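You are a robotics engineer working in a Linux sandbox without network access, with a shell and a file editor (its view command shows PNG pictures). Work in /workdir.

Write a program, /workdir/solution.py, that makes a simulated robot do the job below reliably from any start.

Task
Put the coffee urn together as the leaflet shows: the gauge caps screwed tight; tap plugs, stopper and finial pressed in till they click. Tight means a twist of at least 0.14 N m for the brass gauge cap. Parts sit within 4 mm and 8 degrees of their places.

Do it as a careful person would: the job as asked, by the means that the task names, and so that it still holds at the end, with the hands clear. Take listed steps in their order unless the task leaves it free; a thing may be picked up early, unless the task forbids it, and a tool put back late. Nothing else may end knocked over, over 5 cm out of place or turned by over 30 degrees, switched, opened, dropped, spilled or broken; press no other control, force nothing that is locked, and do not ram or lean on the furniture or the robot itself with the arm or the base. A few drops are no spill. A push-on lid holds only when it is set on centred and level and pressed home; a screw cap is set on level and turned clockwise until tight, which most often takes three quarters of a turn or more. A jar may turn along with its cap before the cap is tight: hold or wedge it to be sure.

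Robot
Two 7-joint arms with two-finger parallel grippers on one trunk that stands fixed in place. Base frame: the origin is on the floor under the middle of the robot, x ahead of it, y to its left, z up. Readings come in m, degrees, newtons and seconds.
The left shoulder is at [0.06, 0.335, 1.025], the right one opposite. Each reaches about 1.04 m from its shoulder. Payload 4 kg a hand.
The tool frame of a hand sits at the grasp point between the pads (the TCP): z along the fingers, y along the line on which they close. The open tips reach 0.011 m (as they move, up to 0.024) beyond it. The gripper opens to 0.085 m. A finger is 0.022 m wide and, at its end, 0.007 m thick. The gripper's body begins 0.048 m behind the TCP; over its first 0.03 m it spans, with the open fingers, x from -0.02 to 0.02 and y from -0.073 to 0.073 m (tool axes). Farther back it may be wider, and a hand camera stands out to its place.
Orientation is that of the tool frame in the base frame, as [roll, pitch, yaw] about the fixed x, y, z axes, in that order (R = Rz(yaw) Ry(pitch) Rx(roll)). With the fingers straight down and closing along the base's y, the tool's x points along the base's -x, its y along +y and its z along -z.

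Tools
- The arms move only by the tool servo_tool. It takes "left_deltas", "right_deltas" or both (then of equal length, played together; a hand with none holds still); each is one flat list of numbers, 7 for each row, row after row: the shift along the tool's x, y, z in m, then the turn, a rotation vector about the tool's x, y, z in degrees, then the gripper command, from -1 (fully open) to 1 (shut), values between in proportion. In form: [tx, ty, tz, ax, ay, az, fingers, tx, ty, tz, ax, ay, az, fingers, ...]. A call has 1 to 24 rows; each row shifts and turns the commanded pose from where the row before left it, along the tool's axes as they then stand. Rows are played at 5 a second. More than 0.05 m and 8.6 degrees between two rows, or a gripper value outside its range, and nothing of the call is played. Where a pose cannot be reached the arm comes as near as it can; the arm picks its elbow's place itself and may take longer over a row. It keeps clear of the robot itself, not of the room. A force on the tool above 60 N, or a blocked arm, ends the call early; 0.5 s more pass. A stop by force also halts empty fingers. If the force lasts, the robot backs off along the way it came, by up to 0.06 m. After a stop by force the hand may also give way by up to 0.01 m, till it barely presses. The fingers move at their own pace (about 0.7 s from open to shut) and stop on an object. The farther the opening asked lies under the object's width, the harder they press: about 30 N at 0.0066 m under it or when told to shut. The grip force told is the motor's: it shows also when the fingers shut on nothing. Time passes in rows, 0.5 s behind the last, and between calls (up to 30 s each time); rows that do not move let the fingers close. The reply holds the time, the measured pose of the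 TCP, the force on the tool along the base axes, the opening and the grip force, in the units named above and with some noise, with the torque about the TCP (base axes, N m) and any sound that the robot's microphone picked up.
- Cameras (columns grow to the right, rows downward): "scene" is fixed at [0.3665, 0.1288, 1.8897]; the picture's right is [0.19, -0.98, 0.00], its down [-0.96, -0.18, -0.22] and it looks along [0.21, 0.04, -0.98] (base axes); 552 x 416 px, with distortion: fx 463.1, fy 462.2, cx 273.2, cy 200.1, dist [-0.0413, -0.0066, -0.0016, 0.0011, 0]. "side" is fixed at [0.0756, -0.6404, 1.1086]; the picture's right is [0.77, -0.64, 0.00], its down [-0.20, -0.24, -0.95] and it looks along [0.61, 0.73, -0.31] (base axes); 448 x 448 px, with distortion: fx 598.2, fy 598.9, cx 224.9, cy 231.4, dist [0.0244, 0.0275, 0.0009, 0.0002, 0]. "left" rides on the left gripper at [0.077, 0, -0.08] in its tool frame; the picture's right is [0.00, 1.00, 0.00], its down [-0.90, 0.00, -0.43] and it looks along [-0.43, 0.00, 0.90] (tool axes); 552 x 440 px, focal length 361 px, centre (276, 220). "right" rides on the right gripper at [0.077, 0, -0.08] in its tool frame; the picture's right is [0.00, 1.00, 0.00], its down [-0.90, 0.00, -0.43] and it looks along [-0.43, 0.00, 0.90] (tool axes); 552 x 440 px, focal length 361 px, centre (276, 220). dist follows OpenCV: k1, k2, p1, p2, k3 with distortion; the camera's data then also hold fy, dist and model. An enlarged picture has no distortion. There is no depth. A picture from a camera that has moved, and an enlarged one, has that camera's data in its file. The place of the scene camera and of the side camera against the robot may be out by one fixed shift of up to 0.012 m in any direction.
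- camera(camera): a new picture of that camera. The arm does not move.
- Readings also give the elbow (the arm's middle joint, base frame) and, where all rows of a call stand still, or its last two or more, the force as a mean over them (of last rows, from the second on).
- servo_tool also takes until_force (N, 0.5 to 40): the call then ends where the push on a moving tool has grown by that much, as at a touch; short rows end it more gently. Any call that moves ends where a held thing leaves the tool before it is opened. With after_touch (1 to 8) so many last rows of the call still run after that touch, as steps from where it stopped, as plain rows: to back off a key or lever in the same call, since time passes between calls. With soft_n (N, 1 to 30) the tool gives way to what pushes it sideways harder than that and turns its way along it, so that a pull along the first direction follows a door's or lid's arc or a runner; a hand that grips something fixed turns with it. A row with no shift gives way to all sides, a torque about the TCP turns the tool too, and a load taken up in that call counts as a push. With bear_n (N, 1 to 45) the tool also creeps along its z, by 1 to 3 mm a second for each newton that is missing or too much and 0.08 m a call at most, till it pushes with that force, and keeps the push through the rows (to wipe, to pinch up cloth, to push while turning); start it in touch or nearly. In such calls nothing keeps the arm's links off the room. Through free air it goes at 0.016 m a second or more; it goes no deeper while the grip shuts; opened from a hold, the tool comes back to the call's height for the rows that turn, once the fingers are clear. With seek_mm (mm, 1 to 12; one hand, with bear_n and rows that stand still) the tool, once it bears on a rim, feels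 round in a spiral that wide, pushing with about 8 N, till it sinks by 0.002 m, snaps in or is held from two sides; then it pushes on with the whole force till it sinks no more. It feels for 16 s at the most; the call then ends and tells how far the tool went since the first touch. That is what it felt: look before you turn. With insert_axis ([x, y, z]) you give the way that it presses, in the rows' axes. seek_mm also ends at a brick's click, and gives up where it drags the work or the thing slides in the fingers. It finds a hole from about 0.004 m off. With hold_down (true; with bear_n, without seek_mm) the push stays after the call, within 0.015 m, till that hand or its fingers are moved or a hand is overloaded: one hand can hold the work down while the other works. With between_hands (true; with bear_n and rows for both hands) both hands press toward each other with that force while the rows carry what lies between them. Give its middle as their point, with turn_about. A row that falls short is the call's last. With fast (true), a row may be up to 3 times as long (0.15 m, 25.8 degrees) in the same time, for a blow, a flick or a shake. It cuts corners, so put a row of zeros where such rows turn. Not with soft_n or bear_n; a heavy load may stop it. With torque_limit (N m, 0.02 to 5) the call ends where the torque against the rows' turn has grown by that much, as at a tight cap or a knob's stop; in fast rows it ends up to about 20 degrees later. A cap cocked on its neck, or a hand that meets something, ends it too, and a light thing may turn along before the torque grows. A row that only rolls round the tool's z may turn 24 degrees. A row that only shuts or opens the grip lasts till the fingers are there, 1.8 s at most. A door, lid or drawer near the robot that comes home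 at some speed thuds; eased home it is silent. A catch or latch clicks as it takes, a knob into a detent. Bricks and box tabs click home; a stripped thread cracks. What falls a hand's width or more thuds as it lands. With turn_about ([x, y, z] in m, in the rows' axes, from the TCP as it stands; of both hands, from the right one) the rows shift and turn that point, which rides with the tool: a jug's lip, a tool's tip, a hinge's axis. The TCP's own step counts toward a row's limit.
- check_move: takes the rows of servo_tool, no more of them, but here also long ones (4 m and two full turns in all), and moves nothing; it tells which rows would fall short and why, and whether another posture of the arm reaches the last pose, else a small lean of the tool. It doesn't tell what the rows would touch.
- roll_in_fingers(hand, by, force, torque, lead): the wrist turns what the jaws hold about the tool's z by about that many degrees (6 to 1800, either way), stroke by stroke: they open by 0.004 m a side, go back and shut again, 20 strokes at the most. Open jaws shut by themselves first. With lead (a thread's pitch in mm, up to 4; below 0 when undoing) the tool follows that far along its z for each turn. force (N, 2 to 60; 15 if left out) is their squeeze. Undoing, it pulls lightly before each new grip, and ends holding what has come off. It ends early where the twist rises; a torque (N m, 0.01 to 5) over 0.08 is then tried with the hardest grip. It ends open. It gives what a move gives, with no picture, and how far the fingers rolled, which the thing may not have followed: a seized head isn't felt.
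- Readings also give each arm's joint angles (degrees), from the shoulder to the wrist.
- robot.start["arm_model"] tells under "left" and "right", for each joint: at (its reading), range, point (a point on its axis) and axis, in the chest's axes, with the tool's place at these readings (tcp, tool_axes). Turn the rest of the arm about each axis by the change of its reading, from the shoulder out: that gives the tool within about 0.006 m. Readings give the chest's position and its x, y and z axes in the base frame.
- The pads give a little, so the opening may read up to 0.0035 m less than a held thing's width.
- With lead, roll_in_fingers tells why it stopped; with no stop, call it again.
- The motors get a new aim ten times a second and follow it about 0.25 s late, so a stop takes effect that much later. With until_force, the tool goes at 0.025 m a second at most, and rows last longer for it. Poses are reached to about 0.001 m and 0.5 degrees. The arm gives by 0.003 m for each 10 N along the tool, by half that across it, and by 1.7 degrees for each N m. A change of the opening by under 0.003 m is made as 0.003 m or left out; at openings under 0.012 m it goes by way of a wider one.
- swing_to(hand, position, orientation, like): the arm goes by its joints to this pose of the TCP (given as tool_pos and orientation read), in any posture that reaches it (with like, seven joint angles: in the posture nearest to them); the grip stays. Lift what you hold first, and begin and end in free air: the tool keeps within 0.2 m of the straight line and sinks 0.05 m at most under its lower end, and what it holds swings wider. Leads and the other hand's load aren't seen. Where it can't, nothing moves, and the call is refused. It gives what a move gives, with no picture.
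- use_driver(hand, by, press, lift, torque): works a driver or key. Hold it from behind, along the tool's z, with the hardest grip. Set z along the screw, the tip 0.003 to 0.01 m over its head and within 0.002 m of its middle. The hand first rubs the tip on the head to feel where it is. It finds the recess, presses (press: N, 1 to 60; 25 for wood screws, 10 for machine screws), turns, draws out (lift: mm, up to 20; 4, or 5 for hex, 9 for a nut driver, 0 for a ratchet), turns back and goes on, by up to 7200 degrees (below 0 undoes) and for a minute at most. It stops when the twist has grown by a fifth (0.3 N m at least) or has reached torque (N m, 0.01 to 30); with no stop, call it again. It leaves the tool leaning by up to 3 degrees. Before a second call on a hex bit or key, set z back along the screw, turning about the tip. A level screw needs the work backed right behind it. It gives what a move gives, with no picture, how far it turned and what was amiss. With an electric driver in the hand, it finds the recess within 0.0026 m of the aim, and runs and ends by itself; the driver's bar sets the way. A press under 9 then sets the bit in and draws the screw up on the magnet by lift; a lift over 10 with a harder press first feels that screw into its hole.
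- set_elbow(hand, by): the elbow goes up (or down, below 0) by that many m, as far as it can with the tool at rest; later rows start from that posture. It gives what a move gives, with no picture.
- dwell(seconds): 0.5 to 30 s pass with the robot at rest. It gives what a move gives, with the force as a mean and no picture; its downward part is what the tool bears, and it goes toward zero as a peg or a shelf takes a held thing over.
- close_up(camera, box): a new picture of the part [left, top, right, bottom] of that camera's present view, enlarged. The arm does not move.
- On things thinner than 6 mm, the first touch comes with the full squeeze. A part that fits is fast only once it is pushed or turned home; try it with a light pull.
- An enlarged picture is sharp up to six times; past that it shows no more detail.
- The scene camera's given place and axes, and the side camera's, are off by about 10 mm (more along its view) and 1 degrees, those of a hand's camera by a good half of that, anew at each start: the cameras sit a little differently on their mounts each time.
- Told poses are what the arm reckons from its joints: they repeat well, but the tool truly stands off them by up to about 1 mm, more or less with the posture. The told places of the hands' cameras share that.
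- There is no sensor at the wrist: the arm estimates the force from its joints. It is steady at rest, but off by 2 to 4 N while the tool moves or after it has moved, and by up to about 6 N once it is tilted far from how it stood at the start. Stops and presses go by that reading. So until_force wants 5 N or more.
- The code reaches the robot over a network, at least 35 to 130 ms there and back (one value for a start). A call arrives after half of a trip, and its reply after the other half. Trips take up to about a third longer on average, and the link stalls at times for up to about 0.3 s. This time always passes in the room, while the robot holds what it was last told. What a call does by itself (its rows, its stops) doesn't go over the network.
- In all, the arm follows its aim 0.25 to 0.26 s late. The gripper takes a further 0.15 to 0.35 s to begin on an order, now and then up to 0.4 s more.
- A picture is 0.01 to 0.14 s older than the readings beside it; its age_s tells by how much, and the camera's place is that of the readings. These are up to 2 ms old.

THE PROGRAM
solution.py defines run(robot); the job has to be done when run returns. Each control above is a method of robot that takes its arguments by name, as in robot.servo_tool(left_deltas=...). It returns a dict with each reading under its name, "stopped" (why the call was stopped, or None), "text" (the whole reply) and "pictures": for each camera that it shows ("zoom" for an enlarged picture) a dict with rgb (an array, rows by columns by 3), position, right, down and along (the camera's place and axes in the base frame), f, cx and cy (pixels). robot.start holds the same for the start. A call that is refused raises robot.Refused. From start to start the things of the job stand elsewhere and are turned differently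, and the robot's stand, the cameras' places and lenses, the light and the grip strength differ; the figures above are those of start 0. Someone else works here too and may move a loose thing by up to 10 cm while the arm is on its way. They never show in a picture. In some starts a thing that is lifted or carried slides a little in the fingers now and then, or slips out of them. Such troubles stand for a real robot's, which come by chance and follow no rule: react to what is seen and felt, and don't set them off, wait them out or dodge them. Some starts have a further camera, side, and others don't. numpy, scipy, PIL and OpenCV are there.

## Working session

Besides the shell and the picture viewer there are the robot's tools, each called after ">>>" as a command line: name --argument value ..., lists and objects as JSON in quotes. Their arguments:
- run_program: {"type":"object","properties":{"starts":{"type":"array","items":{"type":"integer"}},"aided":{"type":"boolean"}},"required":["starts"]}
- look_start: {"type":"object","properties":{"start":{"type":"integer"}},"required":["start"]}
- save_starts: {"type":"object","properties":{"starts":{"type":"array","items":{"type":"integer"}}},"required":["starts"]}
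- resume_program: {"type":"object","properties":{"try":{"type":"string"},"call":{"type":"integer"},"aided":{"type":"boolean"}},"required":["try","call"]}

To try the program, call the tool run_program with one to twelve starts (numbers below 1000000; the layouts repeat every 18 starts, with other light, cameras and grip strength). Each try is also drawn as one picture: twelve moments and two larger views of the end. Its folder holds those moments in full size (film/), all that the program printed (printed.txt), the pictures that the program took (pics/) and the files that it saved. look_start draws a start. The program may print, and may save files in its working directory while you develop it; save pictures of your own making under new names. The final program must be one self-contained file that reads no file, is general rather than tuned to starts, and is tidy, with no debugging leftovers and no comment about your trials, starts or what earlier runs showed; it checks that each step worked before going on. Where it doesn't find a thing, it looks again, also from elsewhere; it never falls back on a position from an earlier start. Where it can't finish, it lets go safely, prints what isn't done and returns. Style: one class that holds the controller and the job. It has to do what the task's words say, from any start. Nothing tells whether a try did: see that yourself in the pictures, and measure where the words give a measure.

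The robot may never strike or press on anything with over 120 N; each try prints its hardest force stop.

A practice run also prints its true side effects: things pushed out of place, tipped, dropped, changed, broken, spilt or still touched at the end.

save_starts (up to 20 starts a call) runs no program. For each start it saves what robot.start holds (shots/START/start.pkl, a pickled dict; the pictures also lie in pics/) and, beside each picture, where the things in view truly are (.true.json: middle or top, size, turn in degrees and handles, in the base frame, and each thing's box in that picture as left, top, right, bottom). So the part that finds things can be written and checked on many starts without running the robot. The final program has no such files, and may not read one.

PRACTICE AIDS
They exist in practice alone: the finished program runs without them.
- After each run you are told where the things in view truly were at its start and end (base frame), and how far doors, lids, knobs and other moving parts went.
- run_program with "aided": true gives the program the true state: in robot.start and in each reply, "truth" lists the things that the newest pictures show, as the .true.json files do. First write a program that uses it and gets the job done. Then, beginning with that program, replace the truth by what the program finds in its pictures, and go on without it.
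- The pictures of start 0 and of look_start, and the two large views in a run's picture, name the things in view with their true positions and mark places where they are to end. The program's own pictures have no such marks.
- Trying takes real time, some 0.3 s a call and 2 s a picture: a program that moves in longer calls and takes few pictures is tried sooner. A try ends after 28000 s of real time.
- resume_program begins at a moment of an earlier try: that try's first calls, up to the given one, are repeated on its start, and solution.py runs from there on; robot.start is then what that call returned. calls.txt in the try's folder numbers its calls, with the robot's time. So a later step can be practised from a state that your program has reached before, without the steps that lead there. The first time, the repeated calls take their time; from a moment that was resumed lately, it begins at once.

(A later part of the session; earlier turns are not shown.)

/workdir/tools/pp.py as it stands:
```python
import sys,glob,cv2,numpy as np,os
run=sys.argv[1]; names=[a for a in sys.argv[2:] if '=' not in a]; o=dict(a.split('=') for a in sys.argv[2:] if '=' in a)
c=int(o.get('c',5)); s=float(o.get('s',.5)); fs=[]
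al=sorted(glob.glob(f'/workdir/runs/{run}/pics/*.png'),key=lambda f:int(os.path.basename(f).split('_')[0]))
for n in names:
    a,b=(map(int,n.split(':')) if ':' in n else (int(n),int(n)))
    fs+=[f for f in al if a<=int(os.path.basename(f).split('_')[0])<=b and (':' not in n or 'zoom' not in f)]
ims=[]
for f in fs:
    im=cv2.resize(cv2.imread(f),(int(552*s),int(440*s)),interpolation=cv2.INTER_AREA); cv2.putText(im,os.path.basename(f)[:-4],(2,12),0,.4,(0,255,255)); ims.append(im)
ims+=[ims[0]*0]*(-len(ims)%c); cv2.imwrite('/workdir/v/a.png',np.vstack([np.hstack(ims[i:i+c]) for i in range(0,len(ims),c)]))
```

View /workdir/v/b.png

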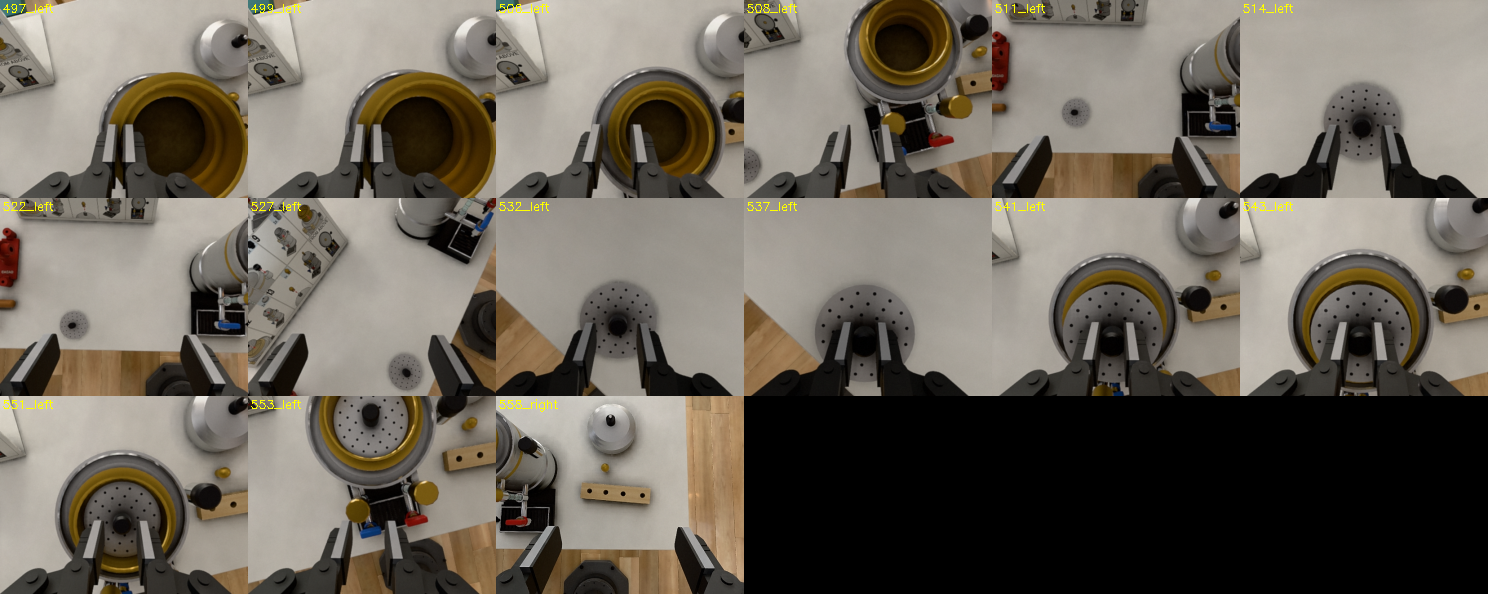

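View /workdir/v/a.png

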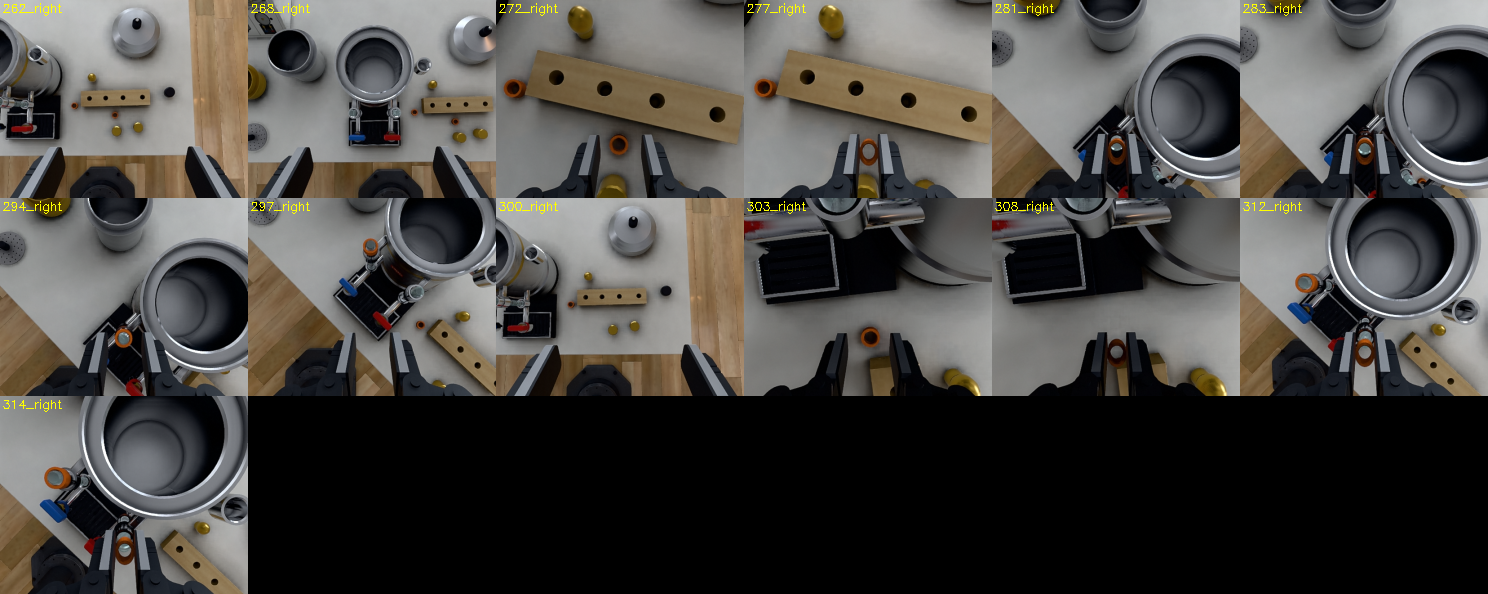

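>>> run_program --starts '[221,222,223,224,225,226,227,228,229,230]' --aided false

```text
start 221: the program ran to its end; ended at 2360 s after 1137 calls; force stops 0; side effects: none; picture: runs/088_start221/film.png
truly, at the start (base frame, m): inner coffee pot middle [0.769, 0.302, 0.78], turned -85.0 degrees; brass filter basket middle [0.716, 0.489, 0.75], turned -117.0 degrees; water spreader middle [0.564, 0.444, 0.733], turned -74.0 degrees; domed urn lid middle [0.869, -0.16, 0.765], turned -66.0 degrees; urn drip tray middle [0.541, 0.278, 0.73], turned -93.0 degrees; black drip grid middle [0.649, 0.281, 0.734], turned -86.0 degrees; gauge glass middle [0.64, -0.14, 0.777], turned -99.0 degrees; orange gauge seal middle [0.563, -0.053, 0.724], turned -104.0 degrees; gauge glass middle [0.632, -0.186, 0.777], turned -99.0 degrees; orange gauge seal middle [0.541, -0.136, 0.724], turned -74.0 degrees; brass finial middle [0.736, -0.083, 0.738], turned -107.0 degrees; brass gauge cap middle [0.645, -0.064, 0.734], turned -58.0 degrees; blue tap plug middle [0.624, -0.235, 0.748], turned -99.0 degrees; brass gauge cap middle [0.545, -0.201, 0.734], turned -94.0 degrees; red tap plug middle [0.615, -0.291, 0.748], turned -99.0 degrees; black filler stopper middle [0.556, -0.317, 0.734], turned -105.0 degrees
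truly, at the end (base frame, m): inner coffee pot middle [0.819, 0.431, 0.778], turned -6.0 degrees; brass filter basket middle [0.701, 0.52, 0.75], turned -107.0 degrees; water spreader middle [0.564, 0.444, 0.733], turned -74.0 degrees; domed urn lid middle [0.869, -0.16, 0.765], turned -66.0 degrees; urn drip tray middle [0.566, 0.109, 0.734], turned -90.0 degrees; black drip grid middle [0.566, 0.11, 0.742], turned -90.0 degrees; gauge glass middle [0.623, 0.15, 0.875], turned -75.0 degrees; orange gauge seal middle [0.622, 0.15, 0.919], turned -104.0 degrees; gauge glass middle [0.623, 0.069, 0.875], turned -90.0 degrees; orange gauge seal middle [0.623, 0.07, 0.919], turned -91.0 degrees; brass finial middle [0.736, -0.083, 0.738], turned -107.0 degrees; brass gauge cap middle [0.623, 0.07, 0.92], turned -67.0 degrees; blue tap plug middle [0.567, 0.149, 0.831], turned -90.0 degrees; brass gauge cap middle [0.623, 0.15, 0.92], turned -64.0 degrees; red tap plug middle [0.567, 0.069, 0.831], turned -90.0 degrees; black filler stopper middle [0.717, 0.011, 0.908], turned -75.0 degrees
Trying again: the tray has slipped out of the fingers.
Trying again: the cap is not where it was.
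Trying again: the left hand did not get where it should: stopped in row 6 (left hand): the held thing left the tool; the commanded pose is now the measured one.
Trying again: the pot has slipped out of the fingers.
Trying again: there is no room to take the pot.
Trying again: there is no room to take the pot.
Trying again: there is no room to take the pot.
Trying again: there is no room to take the pot.
Trying again: there is no room to take the pot.
Trying again: there is no room to take the pot.
Trying again: there is no room to take the pot.
Trying again: there is no room to take the pot.
Trying again: there is no room to take the pot.
Trying again: there is no room to take the pot.
Trying again: there is no room to take the pot.
Trying again: there is no room to take the pot.
Trying again: there is no room to take the pot.
Trying again: there is no room to take the pot.
Trying again: there is no room to take the pot.
Trying again: there is no room to take the pot.
Trying again: there is no room to take the pot.
Stopped: there is no room to take the pot. Not done: pot, basket, spreader, lid, finial.

start 222: the program ran to its end; ended at 886 s after 512 calls; force stops 0; side effects: none; picture: runs/088_start222/film.png
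truly, at the start (base frame, m): inner coffee pot middle [0.763, 0.29, 0.78], turned -84.0 degrees; brass filter basket middle [0.767, 0.482, 0.75], turned -89.0 degrees; water spreader middle [0.569, 0.508, 0.733], turned -118.0 degrees; domed urn lid middle [0.859, -0.139, 0.765], turned -94.0 degrees; urn drip tray middle [0.542, 0.329, 0.73], turned -91.0 degrees; black drip grid middle [0.642, 0.287, 0.734], turned -86.0 degrees; gauge glass middle [0.621, -0.125, 0.777], turned -84.0 degrees; orange gauge seal middle [0.552, -0.045, 0.724], turned -95.0 degrees; gauge glass middle [0.625, -0.172, 0.777], turned -84.0 degrees; orange gauge seal middle [0.516, -0.041, 0.724], turned -92.0 degrees; brass finial middle [0.619, -0.045, 0.738], turned -61.0 degrees; brass gauge cap middle [0.509, -0.095, 0.734], turned -92.0 degrees; blue tap plug middle [0.63, -0.222, 0.748], turned -84.0 degrees; brass gauge cap middle [0.561, -0.214, 0.734], turned -92.0 degrees; red tap plug middle [0.636, -0.278, 0.748], turned -84.0 degrees; black filler stopper middle [0.565, -0.311, 0.734], turned -89.0 degrees
truly, at the end (base frame, m): inner coffee pot middle [0.716, 0.11, 0.87], turned -100.0 degrees; brass filter basket middle [0.716, 0.109, 0.915], turned -121.0 degrees; water spreader middle [0.716, 0.11, 0.936], turned -148.0 degrees; domed urn lid middle [0.717, 0.11, 0.955], turned -79.0 degrees; urn drip tray middle [0.566, 0.109, 0.734], turned -90.0 degrees; black drip grid middle [0.567, 0.109, 0.742], turned -89.0 degrees; gauge glass middle [0.623, 0.149, 0.875], turned -60.0 degrees; orange gauge seal middle [0.623, 0.149, 0.919], turned -96.0 degrees; gauge glass middle [0.623, 0.07, 0.875], turned -74.0 degrees; orange gauge seal middle [0.623, 0.069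, 0.919], turned -123.0 degrees; brass finial middle [0.717, 0.11, 1.009], turned -61.0 degrees; brass gauge cap middle [0.623, 0.07, 0.92], turned -92.0 degrees; blue tap plug middle [0.567, 0.149, 0.831], turned -90.0 degrees; brass gauge cap middle [0.623, 0.15, 0.92], turned -61.0 degrees; red tap plug middle [0.567, 0.069, 0.831], turned -89.0 degrees; black filler stopper middle [0.717, 0.011, 0.908], turned 16.0 degrees
The coffee urn is put together.

start 223: the program ran to its end; ended at 891 s after 522 calls; force stops 0; side effects: none; picture: runs/088_start223/film.png
truly, at the start (base frame, m): inner coffee pot middle [0.769, 0.314, 0.78], turned -92.0 degrees; brass filter basket middle [0.717, 0.501, 0.75], turned -75.0 degrees; water spreader middle [0.555, 0.46, 0.733], turned -81.0 degrees; domed urn lid middle [0.848, -0.194, 0.765], turned -63.0 degrees; urn drip tray middle [0.554, 0.287, 0.73], turned -96.0 degrees; black drip grid middle [0.649, 0.285, 0.734], turned -90.0 degrees; gauge glass middle [0.609, -0.112, 0.777], turned -78.0 degrees; orange gauge seal middle [0.528, -0.037, 0.724], turned -118.0 degrees; gauge glass middle [0.619, -0.158, 0.777], turned -78.0 degrees; orange gauge seal middle [0.575, -0.05, 0.724], turned -90.0 degrees; brass finial middle [0.75, -0.043, 0.738], turned -70.0 degrees; brass gauge cap middle [0.538, -0.138, 0.734], turned -89.0 degrees; blue tap plug middle [0.63, -0.207, 0.748], turned -78.0 degrees; brass gauge cap middle [0.545, -0.183, 0.734], turned -82.0 degrees; red tap plug middle [0.642, -0.261, 0.748], turned -78.0 degrees; black filler stopper middle [0.531, -0.257, 0.734], turned -73.0 degrees
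truly, at the end (base frame, m): inner coffee pot middle [0.717, 0.11, 0.87], turned -107.0 degrees; brass filter basket middle [0.717, 0.109, 0.915], turned -119.0 degrees; water spreader middle [0.717, 0.109, 0.936], turned -111.0 degrees; domed urn lid middle [0.717, 0.108, 0.955], turned -45.0 degrees; urn drip tray middle [0.566, 0.108, 0.734], turned -90.0 degrees; black drip grid middle [0.567, 0.108, 0.742], turned -90.0 degrees; gauge glass middle [0.623, 0.069, 0.875], turned -75.0 degrees; orange gauge seal middle [0.623, 0.149, 0.919], turned -129.0 degrees; gauge glass middle [0.622, 0.149, 0.875], turned -40.0 degrees; orange gauge seal middle [0.623, 0.069, 0.919], turned -90.0 degrees; brass finial middle [0.717, 0.108, 1.009], turned -84.0 degrees; brass gauge cap middle [0.623, 0.149, 0.92], turned -118.0 degrees; blue tap plug middle [0.567, 0.149, 0.831], turned -90.0 degrees; brass gauge cap middle [0.623, 0.069, 0.92], turned -52.0 degrees; red tap plug middle [0.567, 0.069, 0.831], turned -89.0 degrees; black filler stopper middle [0.717, 0.011, 0.908], turned 21.0 degrees
Trying again: the stopper is not where it was.
The coffee urn is put together.

start 224: the program ran to its end; ended at 1187 s after 750 calls; force stops 0; side effects: none; picture: runs/088_start224/film.png
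truly, at the start (base frame, m): inner coffee pot middle [0.823, 0.293, 0.78], turned -86.0 degrees; brass filter basket middle [0.755, 0.476, 0.75], turned -88.0 degrees; water spreader middle [0.562, 0.452, 0.733], turned -114.0 degrees; domed urn lid middle [0.835, -0.16, 0.765], turned -78.0 degrees; urn drip tray middle [0.546, 0.305, 0.73], turned -85.0 degrees; black drip grid middle [0.693, 0.281, 0.734], turned -101.0 degrees; gauge glass middle [0.626, -0.119, 0.777], turned -87.0 degrees; orange gauge seal middle [0.51, -0.063, 0.724], turned -103.0 degrees; gauge glass middle [0.629, -0.166, 0.777], turned -87.0 degrees; orange gauge seal middle [0.596, -0.05, 0.724], turned -78.0 degrees; brass finial middle [0.726, -0.046, 0.738], turned -88.0 degrees; brass gauge cap middle [0.673, -0.045, 0.734], turned -116.0 degrees; blue tap plug middle [0.631, -0.216, 0.748], turned -87.0 degrees; brass gauge cap middle [0.534, -0.138, 0.734], turned -62.0 degrees; red tap plug middle [0.635, -0.272, 0.748], turned -87.0 degrees; black filler stopper middle [0.519, -0.238, 0.734], turned -110.0 degrees
truly, at the end (base frame, m): inner coffee pot middle [0.716, 0.11, 0.87], turned -103.0 degrees; brass filter basket middle [0.717, 0.109, 0.915], turned -118.0 degrees; water spreader middle [0.717, 0.11, 0.936], turned -145.0 degrees; domed urn lid middle [0.718, 0.109, 0.955], turned -64.0 degrees; urn drip tray middle [0.566, 0.11, 0.734], turned -90.0 degrees; black drip grid middle [0.567, 0.11, 0.742], turned -91.0 degrees; gauge glass middle [0.623, 0.07, 0.875], turned -75.0 degrees; orange gauge seal middle [0.623, 0.07, 0.919], turned -89.0 degrees; gauge glass middle [0.623, 0.15, 0.875], turned -60.0 degrees; orange gauge seal middle [0.623, 0.15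, 0.919], turned -44.0 degrees; brass finial middle [0.718, 0.109, 1.009], turned -87.0 degrees; brass gauge cap middle [0.623, 0.07, 0.92], turned -116.0 degrees; blue tap plug middle [0.567, 0.15, 0.831], turned -91.0 degrees; brass gauge cap middle [0.623, 0.15, 0.92], turned -47.0 degrees; red tap plug middle [0.567, 0.07, 0.831], turned -90.0 degrees; black filler stopper middle [0.717, 0.011, 0.908], turned -94.0 degrees
Trying again: the seal got stuck on the end of the glass.
Trying again: the seal has to be taken anew.
Trying again: the seal got stuck on the end of the glass.
Trying again: the seal has to be taken anew.
Trying again: the seal does not sit as it should.
Trying again: the seal is not where it was.
Trying again: the seal has to be taken anew.
The coffee urn is put together.

start 225: the program ran to its end; ended at 1082 s after 654 calls; force stops 0; side effects: none; picture: runs/088_start225/film.png
truly, at the start (base frame, m): inner coffee pot middle [0.892, 0.181, 0.78], turned -109.0 degrees; brass filter basket middle [0.739, 0.496, 0.75], turned -88.0 degrees; water spreader middle [0.598, 0.433, 0.733], turned -101.0 degrees; domed urn lid middle [0.754, -0.251, 0.765], turned -92.0 degrees; urn drip tray middle [0.549, 0.292, 0.73], turned -88.0 degrees; black drip grid middle [0.722, 0.32, 0.734], turned -65.0 degrees; gauge glass middle [0.621, -0.1, 0.777], turned -93.0 degrees; orange gauge seal middle [0.552, -0.04, 0.724], turned -90.0 degrees; gauge glass middle [0.618, -0.147, 0.777], turned -93.0 degrees; orange gauge seal middle [0.653, -0.045, 0.724], turned -109.0 degrees; brass finial middle [0.833, -0.039, 0.738], turned -72.0 degrees; brass gauge cap middle [0.598, -0.04, 0.734], turned -74.0 degrees; blue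 tap plug middle [0.615, -0.197, 0.748], turned -93.0 degrees; brass gauge cap middle [0.533, -0.178, 0.734], turned -64.0 degrees; red tap plug middle [0.612, -0.253, 0.748], turned -93.0 degrees; black filler stopper middle [0.571, -0.314, 0.734], turned -85.0 degrees
truly, at the end (base frame, m): inner coffee pot middle [0.716, 0.11, 0.87], turned -129.0 degrees; brass filter basket middle [0.717, 0.11, 0.915], turned -117.0 degrees; water spreader middle [0.718, 0.11, 0.936], turned -131.0 degrees; domed urn lid middle [0.717, 0.111, 0.955], turned -62.0 degrees; urn drip tray middle [0.566, 0.11, 0.734], turned -90.0 degrees; black drip grid middle [0.566, 0.109, 0.742], turned -90.0 degrees; gauge glass middle [0.623, 0.15, 0.875], turned -59.0 degrees; orange gauge seal middle [0.623, 0.07, 0.919], turned -73.0 degrees; gauge glass middle [0.623, 0.07, 0.875], turned -75.0 degrees; orange gauge seal middle [0.623, 0.15, 0.919], turned 166.0 degrees; brass finial middle [0.717, 0.111, 1.009], turned -72.0 degrees; brass gauge cap middle [0.623, 0.07, 0.92], turned -74.0 degrees; blue tap plug middle [0.567, 0.15, 0.831], turned -89.0 degrees; brass gauge cap middle [0.623, 0.15, 0.92], turned -33.0 degrees; red tap plug middle [0.567, 0.07, 0.831], turned -90.0 degrees; black filler stopper middle [0.717, 0.011, 0.908], turned 20.0 degrees
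Trying again: the seal got stuck on the end of the glass.
Trying again: the seal has to be taken anew.
Trying again: the seal got stuck on the end of the glass.
Trying again: the seal has to be taken anew.
Trying again: the seal got stuck on the end of the glass.
Trying again: the seal has to be taken anew.
The coffee urn is put together.

start 226: the program ran to its end; ended at 911 s after 532 calls; force stops 0; side effects: none; picture: runs/088_start226/film.png
truly, at the start (base frame, m): inner coffee pot middle [0.772, 0.288, 0.78], turned -89.0 degrees; brass filter basket middle [0.717, 0.455, 0.75], turned -104.0 degrees; water spreader middle [0.571, 0.436, 0.733], turned -111.0 degrees; domed urn lid middle [0.875, -0.152, 0.765], turned -76.0 degrees; urn drip tray middle [0.549, 0.293, 0.73], turned -90.0 degrees; black drip grid middle [0.645, 0.294, 0.734], turned -84.0 degrees; gauge glass middle [0.611, -0.095, 0.777], turned -77.0 degrees; orange gauge seal middle [0.567, -0.032, 0.724], turned -79.0 degrees; gauge glass middle [0.621, -0.141, 0.777], turned -77.0 degrees; orange gauge seal middle [0.635, -0.031, 0.724], turned -83.0 degrees; brass finial middle [0.705, -0.051, 0.738], turned -66.0 degrees; brass gauge cap middle [0.515, -0.166, 0.734], turned -85.0 degrees; blue tap plug middle [0.632, -0.19, 0.748], turned -77.0 degrees; brass gauge cap middle [0.521, -0.234, 0.734], turned -92.0 degrees; red tap plug middle [0.644, -0.244, 0.748], turned -77.0 degrees; black filler stopper middle [0.673, -0.309, 0.734], turned -116.0 degrees
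truly, at the end (base frame, m): inner coffee pot middle [0.717, 0.109, 0.87], turned -104.0 degrees; brass filter basket middle [0.717, 0.11, 0.915], turned -137.0 degrees; water spreader middle [0.716, 0.11, 0.936], turned -141.0 degrees; domed urn lid middle [0.717, 0.109, 0.955], turned -64.0 degrees; urn drip tray middle [0.566, 0.109, 0.734], turned -90.0 degrees; black drip grid middle [0.566, 0.108, 0.742], turned -90.0 degrees; gauge glass middle [0.622, 0.149, 0.875], turned -60.0 degrees; orange gauge seal middle [0.623, 0.15, 0.919], turned -74.0 degrees; gauge glass middle [0.622, 0.07, 0.875], turned -59.0 degrees; orange gauge seal middle [0.623, 0.07, 0.919], turned -74.0 degrees; brass finial middle [0.717, 0.109, 1.009], turned -68.0 degrees; brass gauge cap middle [0.623, 0.15, 0.92], turned -56.0 degrees; blue tap plug middle [0.567, 0.15, 0.831], turned -90.0 degrees; brass gauge cap middle [0.623, 0.07, 0.92], turned -47.0 degrees; red tap plug middle [0.567, 0.07, 0.831], turned -90.0 degrees; black filler stopper middle [0.717, 0.011, 0.908], turned -41.0 degrees
Trying again: the seal has slipped out of the fingers.
The coffee urn is put together.

start 227: the program ran to its end; ended at 1414 s after 1087 calls; force stops 0; side effects: none; picture: runs/088_start227/film.png
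truly, at the start (base frame, m): inner coffee pot middle [0.774, 0.278, 0.78], turned -87.0 degrees; brass filter basket middle [0.699, 0.459, 0.75], turned -83.0 degrees; water spreader middle [0.566, 0.482, 0.733], turned -101.0 degrees; domed urn lid middle [0.831, -0.251, 0.765], turned -114.0 degrees; urn drip tray middle [0.544, 0.32, 0.73], turned -79.0 degrees; black drip grid middle [0.651, 0.293, 0.734], turned -90.0 degrees; gauge glass middle [0.648, -0.155, 0.777], turned -94.0 degrees; orange gauge seal middle [0.553, -0.051, 0.724], turned -108.0 degrees; gauge glass middle [0.644, -0.202, 0.777], turned -94.0 degrees; orange gauge seal middle [0.553, -0.098, 0.724], turned -72.0 degrees; brass finial middle [0.738, -0.122, 0.738], turned -57.0 degrees; brass gauge cap middle [0.645, -0.064, 0.734], turned -103.0 degrees; blue tap plug middle [0.641, -0.252, 0.748], turned -94.0 degrees; brass gauge cap middle [0.563, -0.153, 0.734], turned -120.0 degrees; red tap plug middle [0.636, -0.307, 0.748], turned -94.0 degrees; black filler stopper middle [0.537, -0.267, 0.734], turned -51.0 degrees
truly, at the end (base frame, m): inner coffee pot middle [0.774, 0.278, 0.78], turned -87.0 degrees; brass filter basket middle [0.699, 0.459, 0.75], turned -83.0 degrees; water spreader middle [0.566, 0.482, 0.733], turned -101.0 degrees; domed urn lid middle [0.831, -0.251, 0.765], turned -114.0 degrees; urn drip tray middle [0.567, 0.109, 0.734], turned -90.0 degrees; black drip grid middle [0.567, 0.11, 0.742], turned -90.0 degrees; gauge glass middle [0.623, 0.069, 0.875], turned -75.0 degrees; orange gauge seal middle [0.735, 0.227, 0.729], turned -157.0 degrees; gauge glass middle [0.623, 0.15, 0.875], turned -60.0 degrees; orange gauge seal middle [0.623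, 0.15, 0.919], turned -30.0 degrees; brass finial middle [0.738, -0.122, 0.738], turned -57.0 degrees; brass gauge cap middle [0.645, -0.064, 0.734], turned -103.0 degrees; blue tap plug middle [0.567, 0.15, 0.831], turned -90.0 degrees; brass gauge cap middle [0.563, -0.153, 0.734], turned -120.0 degrees; red tap plug middle [0.567, 0.07, 0.831], turned -90.0 degrees; black filler stopper middle [0.537, -0.267, 0.734], turned -51.0 degrees
Trying again: the seal got stuck on the end of the glass.
Trying again: the seal has to be taken anew.
Trying again: the seal does not sit as it should.
Trying again: the seal has to be taken anew.
Trying again: the seal does not sit as it should.
Trying again: the seal has to be taken anew.
Trying again: the seal does not sit as it should.
Trying again: there is no room to take the seal.
Trying again: the seal is not where it was.
Trying again: there is no room to take the seal.
Trying again: there is no room to take the seal.
Trying again: there is no room to take the seal.
Trying again: there is no room to take the seal.
Trying again: there is no room to take the seal.
Trying again: there is no room to take the seal.
Trying again: there is no room to take the seal.
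Trying again: there is no room to take the seal.
Trying again: there is no room to take the seal.
Trying again: there is no room to take the seal.
Trying again: the seal is not where it was.
Trying again: there is no room to take the seal.
Trying again: there is no room to take the seal.
Trying again: there is no room to take the seal.
Trying again: there is no room to take the seal.
Trying again: there is no room to take the seal.
Trying again: there is no room to take the seal.
Stopped: there is no room to take the seal. Not done: seal, cap, cap, stopper, pot, basket, spreader, lid, finial.

start 228: the program ran to its end; ended at 972 s after 587 calls; force stops 0; side effects: none; picture: runs/088_start228/film.png
truly, at the start (base frame, m): inner coffee pot middle [0.775, 0.284, 0.78], turned -91.0 degrees; brass filter basket middle [0.77, 0.466, 0.75], turned -93.0 degrees; water spreader middle [0.615, 0.43, 0.733], turned -79.0 degrees; domed urn lid middle [0.794, -0.211, 0.765], turned -80.0 degrees; urn drip tray middle [0.553, 0.291, 0.73], turned -90.0 degrees; black drip grid middle [0.64, 0.283, 0.734], turned -88.0 degrees; gauge glass middle [0.647, -0.065, 0.777], turned -89.0 degrees; orange gauge seal middle [0.531, -0.036, 0.724], turned -80.0 degrees; gauge glass middle [0.648, -0.112, 0.777], turned -89.0 degrees; orange gauge seal middle [0.561, -0.089, 0.724], turned -88.0 degrees; brass finial middle [0.732, -0.036, 0.738], turned -79.0 degrees; brass gauge cap middle [0.581, -0.136, 0.734], turned -104.0 degrees; blue tap plug middle [0.649, -0.162, 0.748], turned -89.0 degrees; brass gauge cap middle [0.586, -0.196, 0.734], turned -111.0 degrees; red tap plug middle [0.651, -0.218, 0.748], turned -89.0 degrees; black filler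 stopper middle [0.54, -0.319, 0.734], turned -127.0 degrees
truly, at the end (base frame, m): inner coffee pot middle [0.716, 0.109, 0.87], turned -106.0 degrees; brass filter basket middle [0.717, 0.11, 0.915], turned -123.0 degrees; water spreader middle [0.716, 0.11, 0.936], turned -112.0 degrees; domed urn lid middle [0.717, 0.111, 0.955], turned -65.0 degrees; urn drip tray middle [0.566, 0.11, 0.734], turned -90.0 degrees; black drip grid middle [0.566, 0.111, 0.742], turned -90.0 degrees; gauge glass middle [0.622, 0.07, 0.875], turned -90.0 degrees; orange gauge seal middle [0.623, 0.07, 0.919], turned -61.0 degrees; gauge glass middle [0.622, 0.149, 0.875], turned -59.0 degrees; orange gauge seal middle [0.623, 0.149, 0.919], turned -75.0 degrees; brass finial middle [0.717, 0.111, 1.009], turned -94.0 degrees; brass gauge cap middle [0.623, 0.07, 0.92], turned -28.0 degrees; blue tap plug middle [0.566, 0.15, 0.831], turned -90.0 degrees; brass gauge cap middle [0.622, 0.15, 0.92], turned -94.0 degrees; red tap plug middle [0.567, 0.07, 0.831], turned -91.0 degrees; black filler stopper middle [0.717, 0.011, 0.908], turned -94.0 degrees
Trying again: the seal got stuck on the end of the glass.
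Trying again: the seal has to be taken anew.
Trying again: the cap has slipped out of the fingers.
The coffee urn is put together.

start 229: the program ran to its end; ended at 877 s after 515 calls; force stops 0; side effects: none; picture: runs/088_start229/film.png
truly, at the start (base frame, m): inner coffee pot middle [0.766, 0.303, 0.78], turned -89.0 degrees; brass filter basket middle [0.713, 0.493, 0.75], turned -87.0 degrees; water spreader middle [0.566, 0.493, 0.733], turned -77.0 degrees; domed urn lid middle [0.87, -0.114, 0.765], turned -90.0 degrees; urn drip tray middle [0.534, 0.325, 0.73], turned -94.0 degrees; black drip grid middle [0.63, 0.299, 0.734], turned -90.0 degrees; gauge glass middle [0.631, -0.081, 0.777], turned -96.0 degrees; orange gauge seal middle [0.541, -0.054, 0.724], turned -121.0 degrees; gauge glass middle [0.626, -0.128, 0.777], turned -96.0 degrees; orange gauge seal middle [0.56, -0.109, 0.724], turned -115.0 degrees; brass finial middle [0.707, -0.106, 0.738], turned -84.0 degrees; brass gauge cap middle [0.547, -0.16, 0.734], turned -81.0 degrees; blue tap plug middle [0.621, -0.177, 0.748], turned -96.0 degrees; brass gauge cap middle [0.521, -0.221, 0.734], turned -103.0 degrees; red tap plug middle [0.615, -0.233, 0.748], turned -96.0 degrees; black filler stopper middle [0.556, -0.326, 0.734], turned -73.0 degrees
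truly, at the end (base frame, m): inner coffee pot middle [0.717, 0.111, 0.87], turned -104.0 degrees; brass filter basket middle [0.717, 0.109, 0.915], turned -132.0 degrees; water spreader middle [0.717, 0.11, 0.936], turned -108.0 degrees; domed urn lid middle [0.716, 0.11, 0.955], turned -76.0 degrees; urn drip tray middle [0.566, 0.109, 0.734], turned -90.0 degrees; black drip grid middle [0.565, 0.108, 0.742], turned -90.0 degrees; gauge glass middle [0.622, 0.15, 0.875], turned -79.0 degrees; orange gauge seal middle [0.623, 0.15, 0.919], turned -109.0 degrees; gauge glass middle [0.623, 0.07, 0.875], turned -90.0 degrees; orange gauge seal middle [0.623, 0.07, 0.919], turned -105.0 degrees; brass finial middle [0.716, 0.11, 1.009], turned -73.0 degrees; brass gauge cap middle [0.623, 0.15, 0.92], turned -51.0 degrees; blue tap plug middle [0.567, 0.15, 0.831], turned -90.0 degrees; brass gauge cap middle [0.623, 0.07, 0.92], turned -104.0 degrees; red tap plug middle [0.567, 0.07, 0.831], turned -90.0 degrees; black filler stopper middle [0.717, 0.011, 0.908], turned -43.0 degrees
The coffee urn is put together.

start 230: the program ran to its end; ended at 982 s after 586 calls; force stops 0; side effects: none; picture: runs/088_start230/film.png
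truly, at the start (base frame, m): inner coffee pot middle [0.762, 0.295, 0.78], turned -90.0 degrees; brass filter basket middle [0.752, 0.499, 0.75], turned -68.0 degrees; water spreader middle [0.549, 0.443, 0.733], turned -76.0 degrees; domed urn lid middle [0.891, -0.103, 0.765], turned -94.0 degrees; urn drip tray middle [0.542, 0.287, 0.73], turned -83.0 degrees; black drip grid middle [0.637, 0.289, 0.734], turned -90.0 degrees; gauge glass middle [0.643, -0.128, 0.777], turned -89.0 degrees; orange gauge seal middle [0.527, -0.039, 0.724], turned -84.0 degrees; gauge glass middle [0.644, -0.175, 0.777], turned -89.0 degrees; orange gauge seal middle [0.621, -0.056, 0.724], turned -87.0 degrees; brass finial middle [0.722, -0.106, 0.738], turned -95.0 degrees; brass gauge cap middle [0.587, -0.164, 0.734], turned -102.0 degrees; blue tap plug middle [0.644, -0.225, 0.748], turned -89.0 degrees; brass gauge cap middle [0.563, -0.223, 0.734], turned -106.0 degrees; red tap plug middle [0.645, -0.281, 0.748], turned -89.0 degrees; black filler stopper middle [0.525, -0.293, 0.734], turned -124.0 degrees
truly, at the end (base frame, m): inner coffee pot middle [0.716, 0.109, 0.87], turned -107.0 degrees; brass filter basket middle [0.716, 0.111, 0.915], turned -98.0 degrees; water spreader middle [0.717, 0.109, 0.936], turned -106.0 degrees; domed urn lid middle [0.717, 0.11, 0.955], turned -79.0 degrees; urn drip tray middle [0.566, 0.109, 0.734], turned -90.0 degrees; black drip grid middle [0.567, 0.109, 0.742], turned -90.0 degrees; gauge glass middle [0.623, 0.07, 0.875], turned -73.0 degrees; orange gauge seal middle [0.623, 0.15, 0.919], turned -59.0 degrees; gauge glass middle [0.622, 0.149, 0.875], turned -60.0 degrees; orange gauge seal middle [0.623, 0.07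, 0.919], turned -103.0 degrees; brass finial middle [0.717, 0.11, 1.009], turned -75.0 degrees; brass gauge cap middle [0.623, 0.07, 0.92], turned -87.0 degrees; blue tap plug middle [0.567, 0.15, 0.831], turned -88.0 degrees; brass gauge cap middle [0.623, 0.15, 0.92], turned -99.0 degrees; red tap plug middle [0.567, 0.07, 0.831], turned -87.0 degrees; black filler stopper middle [0.717, 0.011, 0.908], turned -3.0 degrees
Trying again: the seal got stuck on the end of the glass.
Trying again: the seal has to be taken anew.
Trying again: the pot has slipped out of the fingers.
The coffee urn is put together.
```

```bash
cd /workdir; ls runs/088_start221/pics | grep png | awk -F_ '$1>=440 && $1<=560' | grep -v zoom | tr '\n' ' '; echo; ls runs/088_start227/pics | grep png | awk -F_ '$1>=260 && $1<=520' | grep -v zoom| tr '\n' ' '; python3 tools/pp.py 088_start221 462:520 c=6 s=0.45; cp v/a.png v/b.png; python3 tools/pp.py 088_start227 290:490 c=9 s=0.31
```

```text
442_right.png 444_right.png 451_right.png 453_right.png 458_left.png 462_left.png 465_left.png 470_left.png 473_left.png 476_left.png 486_left.png 490_left.png 494_left.png 498_left.png 510_left.png 514_left.png 523_left.png 528_left.png 532_left.png 536_left.png 545_left.png 550_left.png 559_left.png 
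261_right.png 264_right.png 267_right.png 282_right.png 290_right.png 298_right.png 303_right.png 308_right.png 311_right.png 314_right.png 325_right.png 327_right.png 330_right.png 333_right.png 338_left.png 343_left.png 354_right.png 358_right.png 364_right.png 367_right.png 369_right.png 380_right.png 382_right.png 388_left.png 390_left.png 393_left.png 398_left.png 407_left.png 413_left.png 417_left.png 422_left.png 425_left.png 428_left.png 438_left.png 440_left.png 443_left.png 445_left.png 448_left.png 453_left.png 458_left.png 463_left.png 466_left.png 468_left.png 480_left.png 482_left.png 485_left.png 487_left.png 490_left.png 495_left.png 499_left.png 503_left.png 512_left.png 516_left.png 
```

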